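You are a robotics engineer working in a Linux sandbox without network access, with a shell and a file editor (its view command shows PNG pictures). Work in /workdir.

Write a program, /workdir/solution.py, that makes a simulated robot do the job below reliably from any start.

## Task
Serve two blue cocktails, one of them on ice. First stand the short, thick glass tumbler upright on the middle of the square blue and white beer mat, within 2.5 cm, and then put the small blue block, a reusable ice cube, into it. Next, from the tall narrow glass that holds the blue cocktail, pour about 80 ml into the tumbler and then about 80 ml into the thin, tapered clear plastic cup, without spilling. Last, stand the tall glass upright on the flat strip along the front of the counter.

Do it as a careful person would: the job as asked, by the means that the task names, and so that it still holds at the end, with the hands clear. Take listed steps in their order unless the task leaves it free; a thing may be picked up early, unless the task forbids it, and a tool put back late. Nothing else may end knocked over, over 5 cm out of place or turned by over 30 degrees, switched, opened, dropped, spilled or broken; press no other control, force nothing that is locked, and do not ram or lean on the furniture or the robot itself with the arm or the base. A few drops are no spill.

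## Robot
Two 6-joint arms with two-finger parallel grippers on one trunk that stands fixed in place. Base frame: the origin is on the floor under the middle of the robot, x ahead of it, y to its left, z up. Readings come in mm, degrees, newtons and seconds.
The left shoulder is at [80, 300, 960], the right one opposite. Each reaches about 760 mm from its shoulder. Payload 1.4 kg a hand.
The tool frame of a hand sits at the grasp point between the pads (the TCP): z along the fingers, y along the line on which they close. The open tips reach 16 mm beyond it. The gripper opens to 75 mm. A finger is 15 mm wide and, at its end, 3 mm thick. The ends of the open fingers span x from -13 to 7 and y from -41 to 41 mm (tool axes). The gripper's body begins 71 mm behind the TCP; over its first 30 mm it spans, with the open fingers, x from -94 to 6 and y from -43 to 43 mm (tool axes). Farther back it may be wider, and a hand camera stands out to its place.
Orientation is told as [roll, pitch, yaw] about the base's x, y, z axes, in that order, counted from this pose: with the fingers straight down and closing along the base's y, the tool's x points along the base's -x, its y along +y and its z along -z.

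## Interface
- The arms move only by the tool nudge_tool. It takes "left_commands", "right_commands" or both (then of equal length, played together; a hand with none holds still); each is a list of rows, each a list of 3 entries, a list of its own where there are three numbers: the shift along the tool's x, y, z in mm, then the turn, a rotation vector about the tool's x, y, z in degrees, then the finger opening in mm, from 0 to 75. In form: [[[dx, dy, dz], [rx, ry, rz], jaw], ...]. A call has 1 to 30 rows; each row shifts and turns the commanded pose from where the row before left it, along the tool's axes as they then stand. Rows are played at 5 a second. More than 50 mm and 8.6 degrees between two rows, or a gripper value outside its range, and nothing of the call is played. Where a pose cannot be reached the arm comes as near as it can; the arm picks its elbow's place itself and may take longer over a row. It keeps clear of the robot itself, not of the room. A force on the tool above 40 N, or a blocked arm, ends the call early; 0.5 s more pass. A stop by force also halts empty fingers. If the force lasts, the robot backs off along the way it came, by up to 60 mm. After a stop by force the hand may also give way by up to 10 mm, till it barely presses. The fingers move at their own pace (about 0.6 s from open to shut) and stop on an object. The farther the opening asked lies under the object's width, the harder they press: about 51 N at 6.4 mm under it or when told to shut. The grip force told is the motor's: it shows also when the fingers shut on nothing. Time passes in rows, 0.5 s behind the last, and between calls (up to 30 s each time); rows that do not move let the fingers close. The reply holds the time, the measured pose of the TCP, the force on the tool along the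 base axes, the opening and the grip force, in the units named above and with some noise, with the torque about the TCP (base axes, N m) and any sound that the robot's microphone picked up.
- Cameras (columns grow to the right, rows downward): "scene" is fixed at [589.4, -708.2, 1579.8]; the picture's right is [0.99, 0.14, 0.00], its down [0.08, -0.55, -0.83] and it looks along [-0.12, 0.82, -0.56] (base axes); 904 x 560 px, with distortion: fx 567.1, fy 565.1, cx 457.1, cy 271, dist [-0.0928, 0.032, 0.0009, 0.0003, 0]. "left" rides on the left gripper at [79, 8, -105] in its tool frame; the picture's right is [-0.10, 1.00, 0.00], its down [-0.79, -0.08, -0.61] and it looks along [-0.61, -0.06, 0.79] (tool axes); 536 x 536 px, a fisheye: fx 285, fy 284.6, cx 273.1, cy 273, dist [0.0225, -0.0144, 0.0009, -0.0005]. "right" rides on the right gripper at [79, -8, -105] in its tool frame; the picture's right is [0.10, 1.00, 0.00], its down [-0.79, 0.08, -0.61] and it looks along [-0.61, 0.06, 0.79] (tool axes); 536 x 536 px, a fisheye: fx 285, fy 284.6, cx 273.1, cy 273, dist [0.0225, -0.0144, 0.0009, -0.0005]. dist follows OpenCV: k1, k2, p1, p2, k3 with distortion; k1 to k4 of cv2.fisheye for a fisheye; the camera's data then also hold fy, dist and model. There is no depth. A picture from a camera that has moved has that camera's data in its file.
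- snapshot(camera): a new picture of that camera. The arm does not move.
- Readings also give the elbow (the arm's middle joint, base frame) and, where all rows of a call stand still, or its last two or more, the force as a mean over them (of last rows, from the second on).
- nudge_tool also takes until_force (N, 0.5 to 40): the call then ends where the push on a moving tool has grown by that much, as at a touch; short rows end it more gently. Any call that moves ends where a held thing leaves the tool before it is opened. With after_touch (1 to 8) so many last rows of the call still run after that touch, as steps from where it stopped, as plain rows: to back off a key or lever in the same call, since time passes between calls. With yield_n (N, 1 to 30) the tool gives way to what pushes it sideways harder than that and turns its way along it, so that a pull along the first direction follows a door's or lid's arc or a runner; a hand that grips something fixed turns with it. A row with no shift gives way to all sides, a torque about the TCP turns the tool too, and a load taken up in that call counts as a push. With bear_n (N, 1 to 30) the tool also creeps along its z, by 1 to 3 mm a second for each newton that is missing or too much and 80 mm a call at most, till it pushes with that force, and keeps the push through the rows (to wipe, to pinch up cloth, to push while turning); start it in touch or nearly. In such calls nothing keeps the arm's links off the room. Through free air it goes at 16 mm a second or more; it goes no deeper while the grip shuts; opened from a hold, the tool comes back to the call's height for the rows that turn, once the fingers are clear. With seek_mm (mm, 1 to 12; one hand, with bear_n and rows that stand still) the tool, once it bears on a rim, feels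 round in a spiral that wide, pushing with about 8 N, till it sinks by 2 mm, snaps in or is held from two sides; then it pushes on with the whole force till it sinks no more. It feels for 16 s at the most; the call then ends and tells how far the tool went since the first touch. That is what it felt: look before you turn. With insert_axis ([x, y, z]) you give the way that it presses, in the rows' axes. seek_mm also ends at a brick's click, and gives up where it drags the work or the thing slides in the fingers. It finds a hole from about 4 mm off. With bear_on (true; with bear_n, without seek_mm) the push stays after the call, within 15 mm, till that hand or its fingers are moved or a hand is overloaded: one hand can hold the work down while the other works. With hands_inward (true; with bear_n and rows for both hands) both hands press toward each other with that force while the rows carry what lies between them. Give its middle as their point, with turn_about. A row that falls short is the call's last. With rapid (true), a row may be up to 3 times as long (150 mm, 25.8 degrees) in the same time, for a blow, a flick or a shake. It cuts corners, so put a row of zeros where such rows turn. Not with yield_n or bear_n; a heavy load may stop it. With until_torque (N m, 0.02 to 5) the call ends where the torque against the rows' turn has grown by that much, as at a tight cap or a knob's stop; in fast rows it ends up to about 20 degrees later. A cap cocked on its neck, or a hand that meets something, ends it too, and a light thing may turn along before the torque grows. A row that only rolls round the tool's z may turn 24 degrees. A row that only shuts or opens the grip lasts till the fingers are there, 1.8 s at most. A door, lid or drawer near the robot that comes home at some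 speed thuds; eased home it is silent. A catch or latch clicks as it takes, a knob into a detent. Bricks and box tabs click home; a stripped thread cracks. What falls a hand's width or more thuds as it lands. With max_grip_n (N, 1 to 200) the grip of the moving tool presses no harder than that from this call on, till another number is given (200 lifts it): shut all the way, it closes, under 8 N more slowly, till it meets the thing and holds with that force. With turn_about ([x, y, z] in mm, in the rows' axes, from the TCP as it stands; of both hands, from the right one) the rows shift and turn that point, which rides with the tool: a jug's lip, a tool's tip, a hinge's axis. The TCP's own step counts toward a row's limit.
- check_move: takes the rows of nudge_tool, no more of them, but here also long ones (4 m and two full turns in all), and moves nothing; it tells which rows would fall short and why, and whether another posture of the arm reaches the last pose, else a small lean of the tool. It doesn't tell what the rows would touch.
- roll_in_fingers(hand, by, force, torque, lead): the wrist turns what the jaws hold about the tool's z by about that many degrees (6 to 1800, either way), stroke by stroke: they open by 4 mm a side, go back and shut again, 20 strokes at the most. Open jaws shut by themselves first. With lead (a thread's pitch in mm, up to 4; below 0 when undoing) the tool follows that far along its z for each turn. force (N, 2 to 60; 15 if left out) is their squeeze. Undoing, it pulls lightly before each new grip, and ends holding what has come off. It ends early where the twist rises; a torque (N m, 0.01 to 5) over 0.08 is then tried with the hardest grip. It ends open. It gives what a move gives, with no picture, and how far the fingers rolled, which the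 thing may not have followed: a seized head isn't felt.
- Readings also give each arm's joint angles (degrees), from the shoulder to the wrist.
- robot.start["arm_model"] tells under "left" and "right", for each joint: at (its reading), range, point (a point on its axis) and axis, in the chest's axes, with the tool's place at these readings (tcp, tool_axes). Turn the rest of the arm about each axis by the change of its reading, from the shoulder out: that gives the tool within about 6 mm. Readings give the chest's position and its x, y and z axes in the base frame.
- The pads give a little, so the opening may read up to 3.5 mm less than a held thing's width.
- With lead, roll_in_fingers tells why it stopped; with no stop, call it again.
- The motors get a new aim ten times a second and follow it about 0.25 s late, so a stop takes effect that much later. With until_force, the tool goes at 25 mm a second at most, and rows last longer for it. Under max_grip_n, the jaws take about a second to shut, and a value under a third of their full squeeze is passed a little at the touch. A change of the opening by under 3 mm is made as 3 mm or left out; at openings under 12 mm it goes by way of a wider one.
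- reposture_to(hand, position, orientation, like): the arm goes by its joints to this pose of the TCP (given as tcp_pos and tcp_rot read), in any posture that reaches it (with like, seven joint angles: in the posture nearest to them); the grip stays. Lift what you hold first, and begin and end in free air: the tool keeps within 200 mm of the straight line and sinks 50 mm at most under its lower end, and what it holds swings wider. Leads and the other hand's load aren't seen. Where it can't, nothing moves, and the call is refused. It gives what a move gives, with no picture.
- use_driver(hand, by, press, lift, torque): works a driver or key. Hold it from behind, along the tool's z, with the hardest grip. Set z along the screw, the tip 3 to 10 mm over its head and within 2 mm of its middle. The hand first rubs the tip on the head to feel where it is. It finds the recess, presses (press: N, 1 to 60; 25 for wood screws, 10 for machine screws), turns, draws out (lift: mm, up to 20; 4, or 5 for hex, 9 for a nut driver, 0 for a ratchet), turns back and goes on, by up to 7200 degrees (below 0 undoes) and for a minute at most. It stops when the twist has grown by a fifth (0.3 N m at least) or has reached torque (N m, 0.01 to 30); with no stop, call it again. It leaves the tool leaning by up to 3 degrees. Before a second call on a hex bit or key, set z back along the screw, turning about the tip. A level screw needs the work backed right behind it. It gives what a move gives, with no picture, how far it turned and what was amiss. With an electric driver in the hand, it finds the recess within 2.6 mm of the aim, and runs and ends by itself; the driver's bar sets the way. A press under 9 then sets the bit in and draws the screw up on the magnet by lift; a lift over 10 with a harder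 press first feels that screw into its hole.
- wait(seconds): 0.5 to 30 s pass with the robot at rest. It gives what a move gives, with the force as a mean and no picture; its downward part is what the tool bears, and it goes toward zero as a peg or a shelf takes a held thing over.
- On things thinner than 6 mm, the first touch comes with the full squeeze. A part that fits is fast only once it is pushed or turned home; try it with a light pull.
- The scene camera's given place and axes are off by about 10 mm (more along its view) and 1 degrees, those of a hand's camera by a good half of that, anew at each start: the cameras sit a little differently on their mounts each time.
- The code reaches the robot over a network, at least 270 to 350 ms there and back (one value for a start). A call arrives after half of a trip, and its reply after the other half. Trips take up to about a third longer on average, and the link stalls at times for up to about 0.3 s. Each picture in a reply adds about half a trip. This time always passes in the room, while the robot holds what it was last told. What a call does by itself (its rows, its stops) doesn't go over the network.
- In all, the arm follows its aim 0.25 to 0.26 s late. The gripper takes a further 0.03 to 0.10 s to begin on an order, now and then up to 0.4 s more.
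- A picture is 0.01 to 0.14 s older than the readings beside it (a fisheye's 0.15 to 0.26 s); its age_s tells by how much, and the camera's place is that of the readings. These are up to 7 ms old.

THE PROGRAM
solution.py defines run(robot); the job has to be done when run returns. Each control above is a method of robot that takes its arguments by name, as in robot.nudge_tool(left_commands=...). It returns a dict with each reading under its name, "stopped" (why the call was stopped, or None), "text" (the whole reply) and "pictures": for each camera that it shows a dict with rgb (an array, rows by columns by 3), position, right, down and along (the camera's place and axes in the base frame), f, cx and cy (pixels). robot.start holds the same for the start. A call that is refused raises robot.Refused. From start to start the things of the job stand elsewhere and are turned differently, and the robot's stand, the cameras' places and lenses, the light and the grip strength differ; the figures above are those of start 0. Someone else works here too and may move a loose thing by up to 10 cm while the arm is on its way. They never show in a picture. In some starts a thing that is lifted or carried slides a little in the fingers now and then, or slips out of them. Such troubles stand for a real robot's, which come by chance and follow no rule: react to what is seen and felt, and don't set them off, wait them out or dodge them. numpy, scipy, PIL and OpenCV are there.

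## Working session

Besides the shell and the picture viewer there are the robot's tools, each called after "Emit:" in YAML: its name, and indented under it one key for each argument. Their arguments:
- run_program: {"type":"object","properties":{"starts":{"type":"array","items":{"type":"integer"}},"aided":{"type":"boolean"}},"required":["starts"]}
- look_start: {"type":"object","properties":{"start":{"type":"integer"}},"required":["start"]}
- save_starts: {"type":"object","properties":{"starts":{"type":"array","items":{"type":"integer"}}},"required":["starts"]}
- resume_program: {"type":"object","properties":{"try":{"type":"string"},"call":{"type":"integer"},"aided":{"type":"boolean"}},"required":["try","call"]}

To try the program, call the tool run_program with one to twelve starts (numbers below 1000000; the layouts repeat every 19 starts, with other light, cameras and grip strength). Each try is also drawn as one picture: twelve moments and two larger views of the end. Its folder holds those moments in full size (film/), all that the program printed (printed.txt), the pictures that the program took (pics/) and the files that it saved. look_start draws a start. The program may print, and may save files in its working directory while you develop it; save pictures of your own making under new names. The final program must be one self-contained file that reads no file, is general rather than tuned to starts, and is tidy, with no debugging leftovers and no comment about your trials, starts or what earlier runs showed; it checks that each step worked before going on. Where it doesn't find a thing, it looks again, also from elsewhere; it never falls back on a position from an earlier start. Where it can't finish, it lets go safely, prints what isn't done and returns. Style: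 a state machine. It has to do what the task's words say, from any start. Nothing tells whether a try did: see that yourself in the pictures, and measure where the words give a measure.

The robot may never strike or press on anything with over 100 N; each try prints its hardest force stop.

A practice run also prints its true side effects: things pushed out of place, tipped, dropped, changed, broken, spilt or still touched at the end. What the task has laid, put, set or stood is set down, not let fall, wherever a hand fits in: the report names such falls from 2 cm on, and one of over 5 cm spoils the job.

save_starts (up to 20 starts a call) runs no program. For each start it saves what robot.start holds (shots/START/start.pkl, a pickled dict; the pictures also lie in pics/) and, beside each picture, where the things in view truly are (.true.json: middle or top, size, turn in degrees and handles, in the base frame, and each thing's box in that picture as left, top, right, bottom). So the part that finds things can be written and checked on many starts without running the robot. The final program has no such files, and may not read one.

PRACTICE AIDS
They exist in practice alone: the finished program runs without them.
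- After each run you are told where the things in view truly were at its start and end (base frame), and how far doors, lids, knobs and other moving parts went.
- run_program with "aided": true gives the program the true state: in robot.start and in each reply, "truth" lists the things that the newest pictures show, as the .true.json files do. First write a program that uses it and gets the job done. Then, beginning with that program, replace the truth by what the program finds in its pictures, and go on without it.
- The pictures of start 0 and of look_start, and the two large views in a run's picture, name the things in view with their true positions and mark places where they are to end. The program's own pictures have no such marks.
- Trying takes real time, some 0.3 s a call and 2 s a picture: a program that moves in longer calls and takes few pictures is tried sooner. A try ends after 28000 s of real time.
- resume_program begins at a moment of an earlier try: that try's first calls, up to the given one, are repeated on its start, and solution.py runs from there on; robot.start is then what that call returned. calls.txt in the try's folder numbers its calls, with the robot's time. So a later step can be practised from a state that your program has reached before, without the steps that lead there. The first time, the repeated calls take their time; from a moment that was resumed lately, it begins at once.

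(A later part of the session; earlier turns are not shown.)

```bash
cd /workdir && cat src/g_map.py src/h_plan.py src/i_level.py
```

```text
# ---------------------------------------------------------------- where things stand

class SceneCamera:
    """The fixed camera. Its offsets are a shift and a turn in its own axes."""

    doubt = np.diag([8.0, 8.0, 16.0, 0.7, 0.7, 0.7]) ** 2
    noise = np.array([2.0, 6.0, 30.0])   # beyond a fit's own: in any direction, along the ray, and in tilt

    def __init__(self, robot):
        self.robot, self.offsets = robot, np.zeros(6)

    def look(self):
        view = View(self.robot.snapshot(camera="scene")["pictures"]["scene"])
        view.eye, view.stated = self, (view.position, view.axes)
        view.position, view.axes = self.camera(view, self.offsets)
        return view

    def camera(self, view, offsets):
        position, axes = view.stated
        return position + axes @ offsets[:3], axes @ turn(offsets[3:])

    def correct(self, offsets):
        self.offsets = offsets


class Map:
    """A Kalman filter over the things' places and the offsets of each camera or of the arm that bears it."""

    def __init__(self, eyes):
        self.eyes, self.places = eyes, {}
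        self.confirmed = set()   # the things that a hand's camera has seen, also those in a hand
        self.covariance = block_diag(*(eye.doubt for eye in eyes), np.eye(2 * len(SHAPES)))
        sizes = [len(eye.doubt) for eye in eyes] + [2] * len(SHAPES)
        self.slots = dict(zip([*eyes, *SHAPES], np.split(np.arange(sum(sizes)), np.cumsum(sizes)[:-1])))

    def put(self, name, place, doubt):
        """Notes a thing's new place, known to about `doubt`."""
        slot = self.slots[name]
        self.covariance[slot] = self.covariance[:, slot] = 0
        self.covariance[slot, slot] = doubt ** 2
        self.places[name] = np.array([place[0], place[1], COUNTER + SHAPES[name].foot, place[3]])

    def forget(self, name):
        self.confirmed.discard(name)
        self.places.pop(name, None)

    def doubt(self, name):
        slot = self.slots[name]
        return float(np.sqrt(self.covariance[slot, slot].max()))

    def loosen(self, eye, share):
        """Allows for an arm's offsets having changed with its posture or load."""
        self.covariance[np.ix_(self.slots[eye], self.slots[eye])] += share ** 2 * eye.doubt

    def absorb(self, view, name, sighting):
        """Takes a sighting in and corrects the view's pose. Returns False for a sighting that can't be true."""
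        eye, hub = view.eye, SHAPES[name].height * UP
        position, axes = view.position, view.axes
        own = np.r_[self.slots[eye], self.slots[name]]
        ray = unit(sighting.place[:3] + hub - position)
        noise = sighting.covariance + block_diag(
            eye.noise[0] ** 2 * np.eye(3) + eye.noise[1] ** 2 * np.outer(ray, ray), eye.noise[2] ** 2 * np.eye(2))

        def seeming(change):
            true_position, true_axes = eye.camera(view, eye.offsets + change[:-2])
            skew = axes @ true_axes.T
            top = self.places[name][:3] + np.r_[change[-2:], 0] + hub
            return np.r_[position + skew @ (top - true_position) - hub, turn_vector(skew)[:2]]

        before = dict(self.places), self.covariance.copy()
        for moved in (name not in self.places, True):
            if moved:
                self.put(name, sighting.place, 100.0)
            slope = np.zeros((5, len(self.covariance)))
            expected = seeming(np.zeros(len(own)))
            slope[:, own] = np.stack([(seeming(0.01 * e) - expected) / 0.01 for e in np.eye(len(own))], 1)
            surprise = np.r_[sighting.place[:3], sighting.tilt] - expected
            spread = slope @ self.covariance @ slope.T + noise
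            if surprise @ np.linalg.solve(spread, surprise) < (40 if moved else 18):
                break
        else:
            self.places, self.covariance = before
            return False
        gain = self.covariance @ slope.T @ np.linalg.inv(spread)
        self.apply(gain @ surprise)
        self.covariance -= gain @ spread @ gain.T
        view.position, view.axes = eye.camera(view, eye.offsets)
        self.places[name][3] = sighting.place[3] + turn_vector(view.axes @ axes.T)[2]
        return True

    def apply(self, change):
        for eye in self.eyes:
            eye.correct(eye.offsets + change[self.slots[eye]])
        for name, place in self.places.items():
            place[:2] += change[self.slots[name]]

    def top(self, name):
        return self.places[name][:3] + SHAPES[name].height * UP

    def floor(self):
        """The height above which it is safe to be anywhere, as a thing not yet seen may stand anywhere."""
        return COUNTER + max((shape.height for name, shape in SHAPES.items() if name not in self.confirmed), default=0)

    def gaps(self, points, ignore=()):
        """Distance of points from the things that stand on the counter."""
        gaps = np.full(points.shape[:-1], np.inf)
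        for name in self.places.keys() - {"mat", *ignore}:
            x, y, z = self.top(name)
            aside = np.hypot(points[..., 0] - x, points[..., 1] - y) - SHAPES[name].radius - min(self.doubt(name), 15)
            above = points[..., 2] - z
            gaps = np.minimum(gaps, np.where((aside > 0) & (above > 0), np.hypot(aside, above), np.maximum(aside, above)))
        return gaps


# ---------------------------------------------------------------- planning

GLASS_PITCH, GLASS_GRIP = 75.0, 88.0   # the tool's pitch on the tall glass, and the height at which it takes it
WEDGE = 17.5                           # the pitch at which a finger's two edges slope alike
LIFT = 30.0
OPENINGS = {"tumbler": 36.0, "cube": 62.0, "glass": 75.0}


class Grasp(NamedTuple):
    merit: float
    hand: Hand
    pose: tuple
    ready: tuple   # the pose from which it is approached
    load: Load


class Pour(NamedTuple):
    """A way to tip the tall glass over a vessel."""
    target: str
    rim: np.ndarray    # the middle of its rim when this was planned
    direction: float   # the bearing in which the glass tips
    azimuth: float     # the fingers' bearing while it is upright

    def poses(self, world, load, tilts):
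        """The tool's poses for some tilts. The lip stays short of the vessel's middle and clear of its rim."""
        rim, ahead, angles = world.top(self.target), heading(self.direction), np.radians(tilts)
        forward = np.interp(tilts, [0, 42], [-75, -11])
        height = np.maximum(np.interp(tilts, [0, 42, 55, 70, 80], [195, 58, 44, 33, 28]),
                            COUNTER + 25 + GLASS.height * np.cos(angles) - rim[2])
        upright = load.upright(self.azimuth)
        lip = load.foot + GLASS.height * load.axes[:, 2] + GLASS.ring * ahead @ upright
        axes = Rotation.from_rotvec(angles[:, None] * np.cross(UP, ahead)).as_matrix() @ upright
        return rim + forward[:, None] * ahead + height[:, None] * UP - axes @ lip, axes


def retreat(name, axes):
    """The way from a grasp to where the open fingers are well clear of the thing."""
    if name == "glass":
        return 10 * UP - 65 * np.cross(axes[..., 1], UP)
    return 60 * UP + 0 * axes[..., 1]


def grasp_poses(name, place, radial):
    """Positions, axes and pitches of the tool for the ways to take a thing, from about the bearing `radial`."""
    if name == "glass":
        azimuth, pitch = combinations(radial + np.arange(-60, 61, 7.5), [GLASS_PITCH])
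        return place[:3] + GLASS_GRIP * UP + 0 * heading(azimuth), attitude(azimuth, pitch), pitch
    if name == "tumbler":   # pinched by its wall
        azimuth, pitch, side = combinations(radial + np.arange(-60, 61, 12), (25, 35, 45, 52, 60), (-1, 1))
        depth, aside, reach = 2 + 22 * np.cos(np.radians(pitch)), 37.5 * side, 0.7
    else:                   # by its top, so that it can be lowered far into the tumbler
        azimuth, pitch = combinations(place[3] + np.arange(4) * 90, (17, 24, 30, 35, 40, 44, 48, 52, 56))
        depth, aside, reach = np.full(len(pitch), 10.0), 0 * pitch, 2.0
    ahead = np.minimum(reach * depth * np.tan(np.radians(pitch - WEDGE)), 12)
    tips = (place[:3] + (SHAPES[name].height - depth)[:, None] * UP + aside[:, None] * heading(azimuth + 90)
            + ahead[:, None] * heading(azimuth))
    axes = attitude(azimuth, pitch)
    return tips - 16 * axes[..., 2], axes, pitch


class Planner:
    """Chooses poses and ways that the arms can reach and that keep clear of everything on the map."""

    def __init__(self, world):
        self.world, self.random = world, np.random.default_rng(0)

    def clearance(self, hand, positions, axes, opening, load=None, ignore=()):
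        middles, radii = hand.body(positions, axes, opening)
        if load:
            middles = np.concatenate([middles, posed(load.hull(), positions, axes)], -2)
            radii = np.r_[radii, np.zeros(len(load.hull()))]
        return (np.minimum(self.world.gaps(middles, ignore), middles[..., 2] - self.world.floor()) - radii).min(-1)

    def comfort(self, hand, positions, axes, opening, load=None, ignore=(), standing=False):
        """How well the hand can take each pose: up to 10, and below 0 if it can't. A `standing` load is let be."""
        clearance = self.clearance(hand, positions, axes, opening, None if standing else load, ignore)
        return np.minimum(np.minimum(hand.ease(positions, axes, load) - 2, (clearance - 6) / 2), 10)

    def grasp(self, hands, name, onward):
        """The best grasp on a thing, or None. onward(hand, load) tells how comfortably the job can go on from it."""
        place, opening, best, known = self.world.places[name], OPENINGS[name], None, {}
        for hand in hands:
            positions, axes, pitches = grasp_poses(name, place, bearing(place[:3] - hand.arm.base))
            ready = positions + retreat(name, axes)
            comforts = np.min([self.comfort(hand, at, axes, opening, ignore=[name]) for at in (positions, ready)], 0)
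            for i in np.flatnonzero(comforts > 0):
                load = Load(name, (place[:3] - positions[i]) @ axes[i], axes[i].T @ turn([0, 0, place[3]]),
                            pitches[i], 0.0)
                kind = (hand.name, *np.round(load.foot))
                if kind not in known:
                    known[kind] = onward(hand, load)
                comfort = min(comforts[i], known[kind], hand.ease(positions[i] + LIFT * UP, axes[i], load) - 2)
                swing = np.linalg.norm(turn_vector(hand.aim[1].T @ axes[i]))
                merit = min(comfort, 6) + 0.2 * comfort - 0.2 * pitches[i] - 0.02 * swing
                if comfort > 0 and (best is None or merit > best.merit):
                    best = Grasp(merit, hand, (positions[i], axes[i]), (ready[i], axes[i]), load)
        return best

    def placing(self, hand, load, feet, ignore=()):
        """The best pose for standing a load with its foot at one of `feet`, and how comfortable that is."""
        which, swing = combinations(np.arange(len(feet)), np.arange(-70, 71, 7))
        feet, ignore = np.array(feet)[which.astype(int)], [load.name, *ignore]
        axes = load.upright(bearing(feet - hand.arm.base) + swing)
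        positions, opening = feet - axes @ load.foot, OPENINGS[load.name]
        comforts = np.min([self.comfort(hand, positions, axes, opening, load, ignore, standing=True),
                           self.comfort(hand, positions + LIFT * UP, axes, opening, load, ignore, standing=True),
                           self.comfort(hand, positions + retreat(load.name, axes), axes, opening, None, ignore)], 0)
        turning = np.abs((bearing(axes[..., 1]) - bearing(hand.aim[1][:, 1]) + 180) % 360 - 180)
        i = np.argmax(comforts - 0.02 * np.abs(swing) - 0.02 * turning
                      - 0.01 * np.linalg.norm(positions - hand.aim[0], axis=1))
        return (positions[i], axes[i]), comforts[i]

    def free_spots(self, name, xs, ys):
        """The places of a grid on the counter where a thing would stand well clear of the others and the mat."""
        spots = np.stack(combinations(xs, ys, [COUNTER]), 1)
        gaps = np.minimum(self.world.gaps(spots, [name]),
                          np.linalg.norm(spots - self.world.places["mat"][:3], axis=1) - MAT.radius + 20)
        return spots[gaps > SHAPES[name].radius + 45]

    def pour(self, hand, load, target):
        """The best way to pour into a vessel, and how comfortable that is."""
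        rim, tilts, best = self.world.top(target), np.array([0, 15, 30, 42, 55, 70, 84]), None
        radial = bearing(rim - hand.arm.base)
        for swing, aside in zip(*combinations(np.arange(-60, 61, 10), (-76, -68, -60, 60, 68, 76))):
            pour = Pour(target, rim, radial + swing + aside, radial + swing)
            positions, axes = pour.poses(self.world, load, tilts)
            comfort = hand.ease(positions, axes, load).min() - 2
            if comfort > 0:
                others = self.clearance(hand, positions, axes, 62, load, ["glass", target])
                comfort = min(comfort, 10, (others.min() - 6) / 2)
            merit = comfort - 0.02 * abs(swing) - 0.1 * abs(abs(aside) - 66)
            if best is None or (comfort > 0, merit) > (best[2] > 0, best[0]):
                best = merit, pour, comfort
        return best[1:]

    def sights(self, hand, positions, axes, name, place):
        """For many poses of a hand: the share of a thing's outline in its camera's sight, how far and how steeply."""
        shape, frame = SHAPES[name], turn([0, 0, place[3]])
        eyes = positions + axes @ hand.mount[0]
        points = posed(shape.outline((eyes[0] - place[:3]) @ frame)[0][::5], place[:3], frame)
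        seen = hand.masked(hand.blank, hand.opening, hand.load).sees(hand.pixels((points - positions[:, None]) @ axes))
        lines = points[:, None] + np.linspace(0.1, 0.9, 7)[:, None] * (eyes[:, None] - points)[:, :, None]
        seen &= self.world.gaps(lines, [name]).min(-1) > -6
        rays = eyes - place[:3] - shape.height * UP
        distances = np.linalg.norm(rays, axis=1)
        return seen.mean(1), distances, np.degrees(np.arcsin(rays[:, 2] / distances))

    def vantage(self, hand, name, place, near, count=1200):
        """A pose, `near` itself if that will do, from which the hand's camera shows a thing well, and its cost."""
        shape, draw = SHAPES[name], self.random.uniform
        azimuth = bearing(place[:3] - hand.arm.base) + draw(-45, 45, count)
        axes = hand.load.upright(azimuth) if hand.load else attitude(azimuth, draw(15, 65, count))
        steep = np.radians(draw(shape.lowest_view + 4, 65, count))[:, None]
        away = np.sin(steep) * UP - np.cos(steep) * heading(azimuth + draw(-35, 35, count))
        eyes = place[:3] + shape.height * UP + draw(150, shape.farthest_view - 40, count)[:, None] * away
        positions = eyes - axes @ hand.mount[0]
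        positions, axes = np.concatenate([[near[0]], positions]), np.concatenate([[near[1]], axes])
        reached = hand.ease(positions, axes, hand.load) > 2
        if not reached.any():
            return None, np.inf
        positions, axes = positions[reached], axes[reached]
        travel = np.linalg.norm(positions - near[0], axis=1) / 120 + np.linalg.norm(axes - near[1], axis=(1, 2))
        comforts = self.comfort(hand, positions, axes, hand.opening, hand.load)
        shares, distances, slopes = self.sights(hand, positions, axes, name, place)
        costs = (travel + np.maximum(distances - 220, 0) / 50 + np.maximum(shape.lowest_view + 12 - slopes, 0) / 6
                 + 4 * (1 - shares) - (comforts + 3 * (travel == 0)) / 4)
        costs[(comforts < 5 * (travel > 0)) | (shares < 0.55) | (slopes < shape.lowest_view)
              | (distances > shape.farthest_view - 30)] = np.inf
        i = np.argmin(costs)
        return (positions[i], axes[i]), costs[i]

    def route(self, hand, goal, count=150):
        """Poses that lead the hand to `goal` within its reach and with room to spare."""
        start, draw = hand.aim, self.random.uniform
        frames = blend([start, goal], np.array([0.0, 1.0]), np.linspace(0, 1, 101))[1]
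        marks = np.linspace(0, 3, 31)
        mixing = np.stack([np.interp(marks, np.arange(4), corner) for corner in np.eye(4)], 1)
        best = -np.inf, None
        for boldness in (0.0, 0.5, 1.0, 1.0, 1.5):
            n = count if boldness else 1
            shares = np.stack([np.zeros(n), draw(0, 0.4, n), draw(0.6, 1, n), np.ones(n)], 1)
            corners = start[0] + shares[..., None] * (goal[0] - start[0])
            outward = unit((corners[:, 1:3] - hand.arm.base) * [1, 1, 0])
            corners[:, 1:3] += boldness * (draw(-10, 170, (n, 2, 1)) * UP + draw(-140, 60, (n, 2, 1)) * outward
                                           + draw(-50, 50, (n, 2, 1)) * np.cross(UP, outward))
            shares[:, 1:3] = np.clip(shares[:, 1:3] + boldness * draw(-0.4, 0.4, (n, 2)), 0, 1)
            positions, axes = mixing @ corners, frames[np.rint(100 * shares @ mixing.T).astype(int)]
            eases = hand.ease(positions, axes, hand.load)
            lengths = np.linalg.norm(np.diff(corners, axis=1), axis=2).sum(1)
            reached = np.flatnonzero(eases.min(1) > min(1, eases[0, 0] - 0.5))
            if not len(reached):
                continue
            clearances = self.clearance(hand, positions[reached], axes[reached], hand.opening, hand.load)
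            ends = [np.minimum(clearances[:, [k]], 30) + 0.25 * np.linalg.norm(positions[reached] - pose[0], axis=2)
                    for k, pose in ((0, start), (-1, goal))]
            shortfalls = (np.minimum(np.minimum(*ends), 30) - clearances).max(1)
            merits = -shortfalls - 0.015 * lengths[reached]
            k = np.argmax(merits)
            if merits[k] > best[0] and shortfalls[k] < 12:
                best = merits[k], [(positions[reached[k], j], axes[reached[k], j]) for j in (10, 20)]
                if shortfalls[k] < 3:
                    break
        if best[1] is None:
            raise Setback(f"the {hand.name} hand has no free way")
        return [*best[1], goal]


# ---------------------------------------------------------------- the tall glass in the fingers

GLASS_FLOOR = 13.3                                        # the thickness of its bottom
LEVELS = np.arange(GLASS_FLOOR, GLASS.height, 0.25)
BORES = np.linspace(27.45, 30.0, len(LEVELS))             # its inner radius at each level
VOLUMES = np.cumsum(np.pi * BORES ** 2) * 0.25 / 1000     # ml up to each level
BORE = 29.0


def capacity(tilts):
    """The most ml that the tall glass holds at some tilts."""
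    dry = np.clip((BORES[-1] - (GLASS.height - LEVELS) / np.tan(np.radians(tilts))[..., None]) / BORES, -1, 1)
    return (np.arccos(dry) - dry * np.sqrt(1 - dry ** 2)) @ BORES ** 2 * 0.25 / 1000


def brimming_tilt(volume):
    """The tilt at which the tall glass just holds a volume."""
    tilts = np.linspace(89, 10, 159)
    return float(np.interp(volume, capacity(tilts), tilts))


def wall(angles, heights):
    """Points on the outside of the tall glass, which widens a little towards its rim."""
    angles, heights = np.broadcast_arrays(np.asarray(angles, float), np.asarray(heights, float))
    radii = np.interp(heights, [0, GLASS.height], [29.2, GLASS.radius])
    return radii[..., None] * heading(angles) + heights[..., None] * UP


def disc_edges(eye, height, index, normal=UP):
    """Where the near and the far edge of a disc in the tall glass show on its wall, through matter of some index."""
    span, radius = np.radians(np.linspace(-55, 55, 28)), GLASS.ring
    away, level = np.hypot(eye[..., :1], eye[..., 1:2]), eye[..., 2:]
    distances = np.sqrt(away ** 2 + radius ** 2 - 2 * away * radius * np.cos(span))
    bend = np.arcsin(away * np.sin(span) / distances / index)
    angles = bearing(eye)[..., None] + np.degrees(span)
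    near, far = (height - BORE * heading(a) @ normal / normal[2] for a in (angles, angles + 180 - 2 * np.degrees(bend)))
    return wall(angles, near), wall(angles, level + (far - level) / (1 + 2 * BORE * np.cos(bend) / index / distances))


def glass_curves(eye):
    """The edges of the tall glass's floor and foot, its rim and its sides, as seen from many places."""
    facing, half = bearing(eye)[:, None], np.degrees(np.arccos(GLASS.ring / np.hypot(eye[:, :1], eye[:, 1:2])))
    return np.stack([*disc_edges(eye, GLASS_FLOOR, 1.35), *disc_edges(eye, 0.0, 1.5),
                     GLASS.ring * heading(facing + np.linspace(50, 300, 28)) + (GLASS.height - 0.5) * UP,
                     *(wall(facing + side * half, np.linspace(3, 140, 28)) for side in (-1, 1))], 1)


class CloseUp:
    """A view, posed in tool axes, of the tall glass in or between the fingers."""

    def __init__(self, view):
        self.view = view
        logs = np.log(cv2.GaussianBlur(view.rgb, (0, 0), 0.7) + 12)
        self.tint = cv2.GaussianBlur(logs @ np.float32([-1, 0.5, 0.5]), (0, 0), 0.8)
        right, down = (cv2.Sobel(logs, -1, *order, scale=1 / 8) for order in ((1, 0), (0, 1)))
        xx, xy, yy = (cv2.GaussianBlur(part.mean(2), (0, 0), 1.2) for part in (right ** 2, right * down, down ** 2))
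        self.grain = np.array([xx - yy, 2 * xy]) / (xx + yy + 0.03 ** 2)

    def follow(self, curves, foot, axes):
        """For curves on the glass: how well an edge runs along each, and how much bluer it is below than above."""
        pixels = self.view.project(posed(curves, foot, axes).astype(np.float32))
        normals = across(np.gradient(pixels, axis=-2))
        x, y = np.moveaxis(normals, -1, 0)
        edges = sample(self.grain[0], pixels) * (x * x - y * y) + sample(self.grain[1], pixels) * 2 * x * y
        steps = sample(self.tint, pixels + 2.5 * normals) - sample(self.tint, pixels - 2.5 * normals)
        return edges.mean(-1), np.clip(steps / 0.15, -1, 1).mean(-1)

    def locate(self, load, play, random):
        """The load as the picture shows it, and how well. `play` is how far it may be off: see `ways`."""
        closing, upright = np.eye(3)[1], load.axes[:, 2]
        ways = np.array([upright, np.cross(closing, upright), closing])   # three shifts; turns about the last two
        mean, spread = np.zeros(5), np.diag(play ** 2)
        for count in (3000, 1500, 800, 500, 500, 500, 500):
            guesses = random.multivariate_normal(mean, spread, count)
            turns = Rotation.from_rotvec(guesses[:, 3:] @ ways[1:], degrees=True).as_matrix()
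            feet, axes = turns @ load.foot + guesses[:, :3] @ ways, turns @ load.axes
            eyes = np.einsum("ni,nij->nj", self.view.position - feet, axes)
            edges, steps = self.follow(glass_curves(eyes), feet[:, None], axes[:, None])
            scores = edges @ [0.12, 0.1, 0.13, 0.1, 0.25, 0.15, 0.15] - 0.3 * steps[:, 0]
            best = np.argsort(0.01 * np.sum((guesses / play) ** 2, 1) - scores)[:40]
            mean, spread = guesses[best].mean(0), 1.5 * np.cov(guesses[best].T) + np.diag((play / 60) ** 2)
        k = best[0]
        return load._replace(foot=feet[k], axes=axes[k]), float(scores[k])

    def volume(self, load, up, bounds, expected):
        """The ml in the glass, from the edges of the cocktail's surface, and how well these show."""
        eye, up, scores = (self.view.position - load.foot) @ load.axes, up @ load.axes, []
        possible = (VOLUMES > max(bounds[0], 17)) & (VOLUMES < bounds[1])
        levels, volumes = LEVELS[possible], VOLUMES[possible]
        for tilts in zip(*combinations(*[(-2.4, -1.2, 0, 1.2, 2.4)] * 2)):
            curves = np.stack(disc_edges(eye, levels[:, None], 1.35, turn([*tilts, 0]) @ up), 1)
            edges, steps = self.follow(curves, load.foot, load.axes)
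            scores.append(edges @ [0.6, 0.4] + steps @ [0.4, 0.1] - 0.008 * np.sum(np.square(tilts)))
        scores = np.max(scores, 0)
        surprise = 0 if expected is None else np.minimum(((volumes - expected) / 40) ** 2, 1)
        k = np.argmax(scores + 0.004 * levels - 0.2 * surprise)   # edges behind the glass show low down only
        return float(volumes[k]), float(scores[k])
```

```bash
cd /workdir && cat src/j_crew.py
```

```text
# ---------------------------------------------------------------- looking, taking and setting down

class Crew:
    """The two hands and the scene camera, with what they do for more than one step of the job."""

    HELD_WIDTHS = {"tumbler": (0.8, 14.0), "cube": (39.0, 50.0), "glass": (55.0, 67.0)}

    def __init__(self, robot):
        self.hands = [Hand(robot, "left", 1), Hand(robot, "right", -1)]
        self.scene = SceneCamera(robot)
        self.world = Map([self.scene, *self.hands])
        self.planner = Planner(self.world)
        self.hand = self.hands[1]   # the one at work; the other is parked

    # -- going about

    @staticmethod
    def rest(hand):
        return np.array([311.0, 367.0 * hand.side, 1075.0]), attitude(15 * hand.side, 25)

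    def go(self, pose):
        hand = self.hand
        if np.linalg.norm(pose[0] - hand.aim[0]) + 100 * np.linalg.norm(pose[1] - hand.aim[1]) > 0.5:
            speed, rate = (110.0, 25.0) if hand.load else (170.0, 35.0)
            hand.move(self.planner.route(hand, pose), speed, rate, trim=hand.trim if hand.load else 0 * hand.trim)
            self.check_hold()

    def park(self):
        self.go(self.rest(self.hand))

    def use(self, hand):
        if hand is not self.hand:
            self.park()
            self.hand = hand

    # -- looking

    def spot(self, view, name, region, least, expected=None):
        """Seeks a thing in a region of a view and enters it on the map. Returns whether it was found."""
        world, shape, clean = self.world, SHAPES[name], copy.copy(view)
        others = world.places.keys() - {name, "mat"}
        clean.usable = view.usable.copy()
        for other in others - {"cube"}:
            ring = view.project(world.places[other][:3] + SHAPES[other].outline(None)[0])
            cv2.polylines(clean.usable, [np.rint(ring).astype(np.int32)], True, 0, 5)
            if name == "mat":
                clean.hide(view.project(world.places[other][:3] + 0.9 * SHAPES[other].hull()), 0)
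        lifts, leeway = (shape.lifts, 30) if view.fisheye else ((0,), 55 if shape.height < 50 else 35)
        for sighting in find(clean, shape, region, lifts, leeway, expected):
            crowded = name != "mat" and any(flat_distance(sighting.place, world.places[other])
                                            < shape.radius + SHAPES[other].radius - 22 for other in others)
            if sighting.score >= least and not crowded and world.absorb(view, name, sighting):
                return True
        return False

    def update(self, view, name):
        """Seeks a thing where the map has it, then farther off. Returns whether it was found."""
        place, corners = self.world.places[name].copy(), np.array([[-1], [1]])
        return (self.spot(view, name, place[:2] + corners * min(25 + 2 * self.world.doubt(name), 70), 0.55, place)
                or self.spot(view, name, place[:2] + corners * 130, 0.68))

    def glance(self):
        """Brings the map up to date from the scene camera. The cup is too faint for that."""
        view = self.scene.look()
        for name in SHAPES:
            if name != "cup" and name in self.world.places:
                self.update(view, name)
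            elif name != "cup" and name not in self.world.confirmed:
                self.spot(view, name, WORK_AREA, 0.6)
        return view

    def observe(self, wanted=None):
        """Takes a picture with the hand at work and notes all that shows well. Returns it and the names found."""
        hand, world, found = self.hand, self.world, set()
        world.loosen(hand, 0.12)
        view = hand.look()
        position, axes = hand.pose()
        for name in [name for name in SHAPES if name in world.places]:
            shape = SHAPES[name]
            share, distance, slope = self.planner.sights(hand, position[None], axes[None], name, world.places[name])
            shows = share > 0.6 and distance < shape.farthest_view - 10 and slope > shape.lowest_view
            if (shows or name == wanted) and self.update(view, name):
                found.add(name)
        world.confirmed |= found
        return view, found

    def inspect(self, name, near):
        """Looks at a thing from about a pose and, if it doesn't show, again from elsewhere. Returns the view."""
        for higher in (0, 70, 140):
            pose, cost = self.planner.vantage(self.hand, name, self.world.places[name], raised(near, higher))
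            if cost < np.inf:
                self.go(pose)
                view, found = self.observe(name)
                if name in found:
                    return view
            self.glance()
        self.world.forget(name)
        raise Setback(f"the {name} can't be seen where it stood")

    def close_in(self, name, near):
        """Looks at a thing from about the pose that near() gives for it, till it is found where it was."""
        for _ in range(4):
            before = self.world.top(name)
            view = self.inspect(name, near())
            if flat_distance(before, self.world.top(name)) < 25:
                return view
        raise Setback(f"the {name} doesn't stay put")

    def search(self, name, scene):
        """Looks for a thing from above: where the map has it, where the scene camera suggests, then all over."""
        shape, world, looked = SHAPES[name], self.world, []
        level = COUNTER + shape.foot
        guesses = [world.places[name].copy()] if name in world.places else []
        guesses += shape.candidates(scene, WORK_AREA, np.array([level]), 3)
        guesses += list(np.stack(combinations((690, 480), (-200, 0, 200, -400, 400), [level], [0]), 1))
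        for guess in guesses:
            if any(flat_distance(guess, done) < 70 for done in looked):
                continue
            looked.append(guess)
            hands = [self.hand] if self.hand.load else self.hands
            options = [(*self.planner.vantage(hand, name, guess, hand.aim), hand) for hand in hands]
            pose, cost, hand = min(options, key=lambda option: option[1] + (option[2] is not self.hand))
            if cost < np.inf:
                self.use(hand)
                self.go(pose)
                view, found = self.observe()
                if name not in found:
                    world.forget(name)
                if name in found or self.spot(view, name, guess[:2] + [[-130], [130]], 0.6):
                    world.confirmed.add(name)
                    return
        raise Setback(f"the {name} can't be found")

    # -- taking and setting down

    def check_hold(self):
        if self.hand.lost_load():
            raise Setback(f"the {self.hand.load.name} slipped out")

    def choose_grasp(self, hands, name, onward):
        grasp = self.planner.grasp(hands, name, onward)
        if not grasp:
            raise Setback(f"the {name} can't be taken")
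        return grasp

    def last_look(self, name):
        """Where a thing just before the open fingers stands, or None if it isn't about where the map has it."""
        hand, place = self.hand, self.world.places[name]
        if name == "glass":
            view, (position, axes) = hand.in_tool_axes(hand.look()), hand.pose()
            load = Load(name, (place[:3] - position) @ axes, axes.T, GLASS_PITCH, 0.0)
            load, score = CloseUp(view).locate(load, np.array([4, 6, 6, 2, 2.0]), self.planner.random)
            seen = position + axes @ (load.foot + GLASS_GRIP * load.axes[:, 2])
            return np.r_[seen[:2], place[2:]] if score > 0.52 else None
        view, found = self.observe()
        if name not in found and fit(view, SHAPES[name], self.world.places[name]).score < 0.4:
            return None
        return self.world.places[name]

    def approach(self, name, onward):
        """Brings a hand to where it is ready to take a thing, and makes sure of the thing. Returns the grasp."""
        def ready():
            grasp = self.choose_grasp(self.hands, name, onward)
            self.use(grasp.hand)
            grasp.hand.grip(OPENINGS[name])
            return grasp.ready

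        for _ in range(3):
            self.close_in(name, ready)
            grasp, planned = self.choose_grasp([self.hand], name, onward), self.world.top(name)
            self.go(grasp.ready)
            self.hand.settle()
            place = self.last_look(name)
            if place is not None and flat_distance(place, planned) < 12:
                self.world.places[name] = place
                return grasp._replace(pose=(grasp.pose[0] + self.world.top(name) - planned, grasp.pose[1]))
        raise Setback(f"the {name} doesn't show before the fingers")

    def pick(self, name, onward):
        """Takes a thing and lifts it, with a grasp from which the job can go on (see Planner.grasp)."""
        grasp, world = self.approach(name, onward), self.world
        hand = grasp.hand
        hand.move([grasp.pose], speed=60.0)
        hand.settle(tries=2)
        position, axes = hand.pose()
        foot = (world.places[name][:3] - position) @ axes
        foot[1] = grasp.load.foot[1]
        width, (narrowest, widest) = hand.grip(0.0), self.HELD_WIDTHS[name]
        if not narrowest < width < widest:
            hand.grip(OPENINGS[name])
            hand.move([grasp.ready], speed=60.0)
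            raise Setback(f"the fingers missed the {name}")
        hand.load = grasp.load._replace(foot=foot, width=width)
        hand.centre = hand.load.centre()
        del world.places[name]
        world.loosen(hand, 0.2)
        hand.move([raised(grasp.pose, LIFT)], speed=30.0, weight=SHAPES[name].weight)
        self.check_hold()
        hand.settle(4.0, 2.0, tries=2)

    def set_down(self, pose):
        """Stands the load down at a pose of the tool, lets go and draws back."""
        hand, name = self.hand, self.hand.load.name
        self.go(raised(pose, LIFT))
        hand.settle(3.0, 1.5, tries=2)
        hand.move([raised(pose, 6)], speed=40.0)
        hand.settle(3.0, 1.5, tries=1)
        hand.move([raised(pose, -6)], speed=15.0, weight=0.0, trim=np.zeros(6))
        self.check_hold()
        position, axes = hand.pose()
        hand.grip(OPENINGS[name])
        self.world.put(name, np.r_[position + axes @ hand.load.foot, bearing(axes @ hand.load.axes[:, 0])], 6.0)
        self.unload()
        hand.move([(position, axes), (position + retreat(name, axes), axes)], speed=60.0)

    def unload(self):
        self.hand.load = None
        self.world.loosen(self.hand, 0.2)

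    def stand_at(self, spots, least=0.0):
        """Stands the load on the handiest of some spots, if that is comfortable enough."""
        pose, comfort = self.planner.placing(self.hand, self.hand.load, spots) if len(spots) else (None, -np.inf)
        if comfort < least:
            raise Setback(f"there is no place for the {self.hand.load.name}")
        self.set_down(pose)
```

```bash
cd /workdir && cat src/k_job.py; cat dev/devlog.py; cat dev/e6.py; cat dev/mk.sh
```

```text
# ---------------------------------------------------------------- the job

class Job:
    """The state machine. Each state is a method that returns the next state, or None at the end."""

    SERVING = 80.0   # ml
    STEPS, SETBACKS = 90, 10   # after so many of either, the job is given up

    def __init__(self, robot):
        self.robot, self.crew = robot, Crew(robot)
        self.world, self.planner = self.crew.world, self.crew.planner
        self.strip = None                           # an x that lies well on the counter's front strip
        self.iced = self.glass_stood = False
        self.served = {"tumbler": 0.0, "cup": 0.0}  # ml
        self.volume = None                          # ml in the tall glass
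        self.pour = None                            # the way to pour into the vessel that is next
        self.lag = 1.8                              # tilt that a pour needs beyond the reckoned one
        self.tipped = None                          # the tool's axes at the steepest of a pour not yet gauged

    def run(self):
        state, steps, setbacks = self.prepare, 0, 0
        while state and setbacks < self.SETBACKS + 3:
            steps += 1
            try:
                state = state() if steps < self.STEPS and setbacks < self.SETBACKS else self.give_up()
            except (Setback, self.robot.Refused) as setback:
                print(f"Setback: {setback}")
                state, setbacks = self.recover, setbacks + 1
        for step in self.undone():
            print(f"Not done: {step}")

    # -- what is left to do

    def off_mat(self):
        places = self.world.places
        return flat_distance(places["tumbler"], places["mat"]) if {"tumbler", "mat"} <= places.keys() else np.inf

    def thirsty(self):
        return [name for name, served in self.served.items() if served < self.SERVING - 7]

    def undone(self):
        return (["standing the tumbler on the mat"] * (self.off_mat() > 20)
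                + ["putting the ice cube into the tumbler"] * (not self.iced)
                + [f"pouring into the {name}" for name in self.thirsty()]
                + ["standing the tall glass on the strip"] * (not self.glass_stood))

    def choose(self):
        """The first step that isn't done."""
        load = self.crew.hand.load
        if self.world.confirmed != SHAPES.keys():
            return self.survey
        if load and load.name == "glass":
            return self.plan_pour if self.iced and self.thirsty() else self.stand_glass
        if load:
            return self.place_tumbler if load.name == "tumbler" else self.lower_cube
        if self.off_mat() > 14:
            return self.take_tumbler
        if not self.iced:
            return self.take_cube
        return self.take_glass if self.thirsty() or not self.glass_stood else self.finish

    # -- states

    def prepare(self):
        for hand in self.crew.hands:
            position, axes = hand.aim
            hand.move([(at_height(position, max(position[2], 1000)), axes), self.crew.rest(hand)])
            hand.calibrate()
        return self.survey

    def survey(self):
        scene = self.crew.glance()
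        for name in ("glass", "tumbler", "mat", "cube", "cup"):
            if name not in self.world.confirmed:
                self.crew.search(name, scene)
        if self.strip is None:
            self.strip = np.mean([self.world.places[name][0] for name in ("glass", "tumbler", "mat", "cube")])
        return self.choose()

    def take(self, name, onward):
        """Picks a thing up; where that can't be done, first moves the tall glass away or the thing nearer."""
        crew, planner, places = self.crew, self.planner, self.world.places
        crew.glance()
        if planner.grasp(crew.hands, name, onward):
            return crew.pick(name, onward)
        spots = planner.free_spots(name, [self.strip - 40, self.strip], np.arange(-120, 121, 30))
        if name != "glass":
            glass = places.pop("glass")
            if planner.grasp(crew.hands, name, onward):
                spots = planner.free_spots("glass", [self.strip], np.arange(-480, 121, 30))
                spots = spots[[min(flat_distance(spot, places[k]) for k in (name, "mat")) > 200 for spot in spots]]
                name = "glass"
            places["glass"] = glass
        if not len(spots):
            raise Setback(f"there is no room for the {name}")
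        crew.pick(name, lambda hand, load: planner.placing(hand, load, spots)[1])
        crew.stand_at(spots)

    def take_tumbler(self):
        self.take("tumbler", lambda hand, load: self.planner.placing(hand, load, [self.world.top("mat")])[1])
        return self.choose()

    def place_tumbler(self):
        crew, hand = self.crew, self.crew.hand
        crew.close_in("mat", lambda: raised(self.planner.placing(hand, hand.load, [self.world.top("mat")])[0], LIFT))
        crew.stand_at([self.world.top("mat")])
        crew.inspect("tumbler", hand.aim)
        return self.choose()

    def cube_placing(self, hand, load):
        return self.planner.placing(hand, load, [self.world.top("tumbler") - 45 * UP], ["tumbler"])

    def take_cube(self):
        self.take("cube", lambda hand, load: self.cube_placing(hand, load)[1])
        return self.choose()

    def lower_cube(self):
        crew, hand = self.crew, self.crew.hand
        view = crew.close_in("tumbler", lambda: raised(self.cube_placing(hand, hand.load)[0], 65))
        hand.locate_load(view)
        (_, axes), comfort = self.cube_placing(hand, hand.load)
        if comfort < 0:
            crew.stand_at(self.planner.free_spots("cube", [self.strip - 40, self.strip], np.arange(-240, 241, 30)))
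            return self.choose()
        hover = self.world.top("tumbler") + 12 * UP - axes @ hand.load.foot, axes
        crew.go(raised(hover, 6))
        hand.move([hover], speed=40.0)
        hand.settle(1.5, 1.2)
        opening = hand.load.width + 7
        depth = self.room_for_fingers(hover, opening)
        for share in (0.5, 1.0):
            hand.move([raised(hover, -share * depth)], speed=35.0)
            crew.check_hold()
            if hand.error()[0][2] < -12:
                hand.move([raised(hover, 6)], speed=40.0)
                raise Setback("the cube caught on the rim")
            hand.settle(2.0, 2.0, tries=int(share < 1))
        hand.grip(opening)
        crew.unload()
        hand.move([raised(hover, 6)], speed=60.0, weight=0.0, trim=np.zeros(6))
        hand.grip(OPENINGS["cube"])
        return self.check_ice

    def check_ice(self):
        """Looks whether the tumbler's inside is blue; if not, the cube has to be found again."""
        crew, pose = self.crew, self.crew.hand.aim
        for higher in (0, 50, 100):
            view = crew.inspect("tumbler", raised(pose, higher))
            inside = np.stack(combinations((-9, 0, 9), (-9, 0, 9), (28, 38, 48)), 1)
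            pixels = view.project(self.world.places["tumbler"][None, :3] + inside)
            if np.mean(view.sees(pixels) & (sample(view.channels["blue"], pixels) > 0.15)) > 0.6:
                self.iced = True
                self.world.confirmed.add("cube")
                break
        else:
            self.world.forget("cube")
        return self.choose()

    def room_for_fingers(self, pose, opening):
        """How far the tool can sink from a pose before the fingers meet the tumbler's rim or the cube its floor."""
        layers = FINGER.reshape(-1, 6, 3)
        points = np.linspace(layers[:-1], layers[1:], 12).reshape(-1, 3)
        points = posed(both_fingers(points, opening), *pose) - self.world.top("tumbler")
        to_floor = (pose[0] + pose[1] @ self.crew.hand.load.foot)[2] - COUNTER - 18
        return min(points[np.hypot(points[:, 0], points[:, 1]) > 35.5, 2].min(), to_floor)

    def take_glass(self):
        def onward(hand, load):
            comforts = [self.planner.pour(hand, load, name)[1] for name in self.thirsty()] + [10]
            return min(comforts[0], max(min(comforts), 1))

        self.take("glass", onward)
        self.glass_stood = False
        return self.choose()

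    def plan_pour(self):
        hand = self.crew.hand
        self.pour, comfort = self.planner.pour(hand, hand.load, self.thirsty()[0])
        return self.gauge_glass if comfort > 0 else self.stand_glass

    def beside_vessel(self):
        positions, axes = self.pour.poses(self.world, self.crew.hand.load, np.zeros(1))
        return positions[0], axes[0]

    def gauge_glass(self):
        """Looks at the vessel and at the glass: how it sits in the fingers and how much has left it."""
        crew, hand, target = self.crew, self.crew.hand, self.pour.target
        for higher in (0, 40, 80):
            close_up = CloseUp(hand.in_tool_axes(crew.inspect(target, raised(self.beside_vessel(), higher))))
            load, score = close_up.locate(hand.load, np.array([9, 4, 1.5, 1.5, 6]), self.planner.random)
            if score > 0.55:
                hand.load, hand.centre = load, load.centre()
                volume, score = close_up.volume(load, UP @ hand.pose()[1], *self.likely_volume())
                if score > 0.42:
                    break
        else:
            raise Setback("the level in the glass can't be read")
        if self.tipped is not None:
            self.served[target] += self.volume - volume
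            self.lag = np.clip(load.tilt(self.tipped) - brimming_tilt(volume), -3, 7)
        self.volume, self.tipped = volume, None
        if target not in self.thirsty():
            return self.choose()
        if abs(load.foot @ load.axes[:, 2] + GLASS_GRIP) > 16 or np.linalg.norm(load.lean()) > 9:
            return self.stand_glass
        return self.tip_glass if flat_distance(self.pour.rim, self.world.top(target)) < 25 else self.plan_pour

    def likely_volume(self):
        """The bounds of what the glass can hold now, and what it most likely holds."""
        if self.volume is None:
            return (120, 320), None
        if self.tipped is None:
            return (self.volume - 20, self.volume + 20), self.volume
        tilt = max(self.crew.hand.load.tilt(self.tipped) - self.lag, 1)
        return (0, self.volume + 12), min(self.volume, capacity(tilt))

    def tip_glass(self):
        """Tips the glass briskly to the brink, slowly on and back. The first pour stays well short of a serving."""
        crew, hand, served = self.crew, self.crew.hand, self.served[self.pour.target]
        portion = self.SERVING + 1 - served - (28 if served < 25 else 0)
        tilt = min(brimming_tilt(self.volume - portion) + self.lag, 87)

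        def sweep(end, rate, **options):
            start = hand.load.tilt(hand.aim[1])
            tilts = np.linspace(start, end, 2 + int(abs(end - start) / 4))[1:]
            hand.move(list(zip(*self.pour.poses(self.world, hand.load, tilts))), 110.0, rate, **options)
            crew.check_hold()

        crew.go(self.beside_vessel())
        trim, self.tipped = hand.trim, hand.pose()[1]
        try:
            sweep(brimming_tilt(self.volume) + self.lag - 6, 22.0)
            hand.settle(3.0, 1.0, tries=2)
            sweep(tilt, 4.0)
            hand.reading = self.robot.wait(seconds=2.0)
            self.tipped = hand.pose()[1]
        finally:
            sweep(0, 25.0, trim=trim)
        return self.gauge_glass

    def stand_glass(self):
        crew = self.crew
        crew.glance()
        ys = np.arange(-480, 241, 30) if not self.thirsty() else np.arange(-90, 91, 30)
        crew.stand_at(self.planner.free_spots("glass", [self.strip - 20, self.strip, self.strip + 20], ys))
        crew.inspect("glass", crew.hand.aim)
        self.glass_stood = not self.thirsty()
        return self.choose()

    def finish(self):
        self.crew.park()
        self.crew.glance()
        return self.choose() if self.off_mat() > 20 else None

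    def recover(self):
        """After a setback: if the load is gone, lifts the hand clear and looks for it."""
        crew, hand = self.crew, self.crew.hand
        hand.reading = self.robot.wait(seconds=0.5)
        if hand.lost_load():
            name = hand.load.name
            self.world.forget(name)
            crew.unload()
            hand.move([raised(hand.aim, 40)], speed=60.0, weight=0.0, trim=np.zeros(6))
            hand.grip(OPENINGS[name])
            if name == "cube" and flat_distance(hand.aim[0], self.world.top("tumbler")) < 70:
                return self.check_ice
        return self.choose()

    def give_up(self):
        crew, load = self.crew, self.crew.hand.load
        if load and not crew.hand.lost_load():
            crew.stand_at(self.planner.free_spots(load.name, [self.strip], np.arange(-480, 481, 30)), -3)
        crew.unload()
        crew.park()


def run(robot):
    Job(robot).run()


import pickle, time as _time, traceback
LOG = []
np.set_printoptions(precision=1, suppress=True, linewidth=200)
NM = {'tumbler': 'tumbler', 'glass': 'tall glass', 'cup': 'plastic cup', 'mat': 'beer mat', 'cube': 'small block'}
JOB = []
class Rec:
    def __init__(s, robot):
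        s.r = robot; s.start = robot.start; s.Refused = robot.Refused; s.tag = ''; s.truth = {}; s.n = 0; s.t = 0; s.stack = []
        s.add('start', {}, robot.start)
    def add(s, name, kw, r):
        d = {k: (v if k != 'pictures' else {c: {a: b for a, b in pc.items() if a != 'rgb'} for c, pc in v.items()}) for k, v in r.items()}
        d['call'] = name; d['kw'] = kw; d['tag'] = '/'.join(s.stack); d['n'] = s.n; s.t = r.get('time', s.t)
        if JOB:
            d['hands'] = {h.name: dict(command=h.command, aim=h.aim, weight=h.weight, centre=h.centre, offsets=h.offsets.copy(), mount=h.mount, stated=h.stated_mount, trim=h.trim,
                                       load=h.load and tuple(h.load), opening=h.opening) for h in JOB[0].crew.hands}
            d['places'] = {k: v.copy() for k, v in JOB[0].world.places.items()}; d['scene'] = JOB[0].crew.scene.offsets.copy(); d['volume'] = JOB[0].volume
        for t in r.get('truth', []):
            o = s.truth.get(t['name'])
            if o and JOB and t['name'] in NM.values() and flat_distance(o['centre'], t['centre']) > 8 and not any(h.load and NM[h.load.name] == t['name'] for h in JOB[0].crew.hands):
                say('  TRUTH moved', t['name'], np.array(o['centre']), '->', np.array(t['centre']))
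            s.truth[t['name']] = t
        LOG.append(d)
    def __getattr__(s, name):
        def f(**kw):
            s.n += 1; r = getattr(s.r, name)(**kw); s.add(name, kw, r)
            if r.get('stopped'): say('STOPPED', r['stopped'])
            for k in r:
                if 'sound' in k or 'hear' in k: say(k, r[k])
            return r
        return f
def say(*a):
    print('#%d t%.0f' % (REC.n, REC.t), *a, file=NOTES, flush=True)
def wrap(cls, name, after=None, loud=False):
    f = getattr(cls, name)
    def g(self, *a, **k):
        REC.stack.append(name)
        if loud: say('==' if cls is Job else '--', name, *[x for x in a if isinstance(x, (str, float))])
        try:
            r = f(self, *a, **k)
        except Setback as e:
            if not getattr(e, 'told', 0): say('SETBACK', e); e.told = 1
            raise
        finally:
            REC.stack.pop()
        if after: after(self, r, *a, **k)
        return r
    setattr(cls, name, g)
def tru(name):
    t = REC.truth.get(NM[name])
    return np.array([t['centre'][0], t['centre'][1], t['foot_top_z'][0]]) if t else np.zeros(3)
def a_absorb(w, r, view, name, s):
    if not r: return say('  REJECTED', name, s.place, s.tilt, s.score)
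    say('  saw', getattr(view.eye, 'name', 'scene'), name, 'score %.2f' % s.score, 'z %.1f' % (s.place[2] - COUNTER - SHAPES[name].foot), 'tilt', s.tilt, 'd %.0f' % np.linalg.norm(view.position - s.place[:3]), 'map-true', (w.places[name][:3] - tru(name))[:2])
def a_spot(c, r, view, name, region, least, *a):
    if not r: say('  miss', getattr(view.eye, 'name', 'scene'), name, 'span %.0f' % np.ptp(np.array(region)[:, 0]))
def a_settle(h, r, *a, **k):
    say('  settled', h.name, 'at', h.aim[0].round(), 'err', *h.error(), 'trim', h.trim)
def a_pick(c, r, name, onward):
    say('  holds', name, c.hand.name, 'pitch', c.hand.load.pitch, 'az %.0f' % (bearing(c.hand.aim[1][:, 1]) - 90), 'width', c.hand.load.width, c.hand.width(), 'foot', c.hand.load.foot, 'offsets', c.hand.offsets)
def instrument(robot):
    global REC, NOTES
    NOTES = open('notes.txt', 'w'); REC = Rec(robot)
    for n in 'prepare survey take_tumbler place_tumbler take_cube lower_cube check_ice take_glass plan_pour gauge_glass tip_glass stand_glass finish recover give_up'.split(): wrap(Job, n, loud=True)
    wrap(Map, 'absorb', a_absorb); wrap(Crew, 'spot', a_spot); wrap(Hand, 'settle', a_settle); wrap(Crew, 'pick', a_pick, True)
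    for n in 'search inspect set_down'.split(): wrap(Crew, n, loud=True)
    wrap(Hand, 'calibrate', lambda h, r: say('  mount', h.name, r, h.mount[0] - h.stated_mount[0]))
    wrap(Hand, 'grip', lambda h, r, o: say('  grip', o, '->', r, 'err', *h.error()))
    for cls, n, f in EXTRA: wrap(cls, n, f)
    job = Job(REC); JOB.append(job)
    return job
EXTRA = [
    (Job, 'gauge_glass', lambda j, r, *a: say('  GAUGE', 'V %.1f' % j.volume, j.served, 'lag %.2f' % j.lag)),
    (CloseUp, 'volume', lambda c, r, *a: say('  level', r, 'bounds', a[2], 'expected', a[3])),
    (CloseUp, 'locate', lambda c, r, *a: say('  located %.2f' % r[1], 'shift', r[0].foot - a[0].foot, 'grip %.1f' % (-r[0].foot @ r[0].axes[:, 2]), 'lean', r[0].lean())),
    (Job, 'tip_glass', lambda j, r, *a: say('  TIP had %.2f' % j.crew.hand.load.tilt(j.tipped), 'plan', j.pour.direction - j.pour.azimuth, j.pour.azimuth)),
    (Job, 'room_for_fingers', lambda j, r, *a: say('  depth', r)),
    (Job, 'check_ice', lambda j, r, *a: say('  iced', j.iced)),
    (Crew, 'last_look', lambda c, r, n: say('  last look', n, r if r is None else (r - c.world.places[n])[:2])),
    (Hand, 'locate_load', lambda h, r, *a: say('  load in hand', h.load.foot, h.load.lean())),
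]
def finish_log():
    pickle.dump(LOG, open('log.pkl', 'wb'))
    if JOB: say('END', JOB[0].served, JOB[0].volume)


def run(robot):
    job = instrument(robot); Job.SETBACKS = 5
    try:
        job.run()
    except Exception:
        traceback.print_exc(); say(traceback.format_exc())
    finally:
        finish_log()
#!/bin/bash
cd /workdir; cat src/*.py dev/devlog.py dev/$1.py > solution.py; python3 -m py_compile solution.py
```

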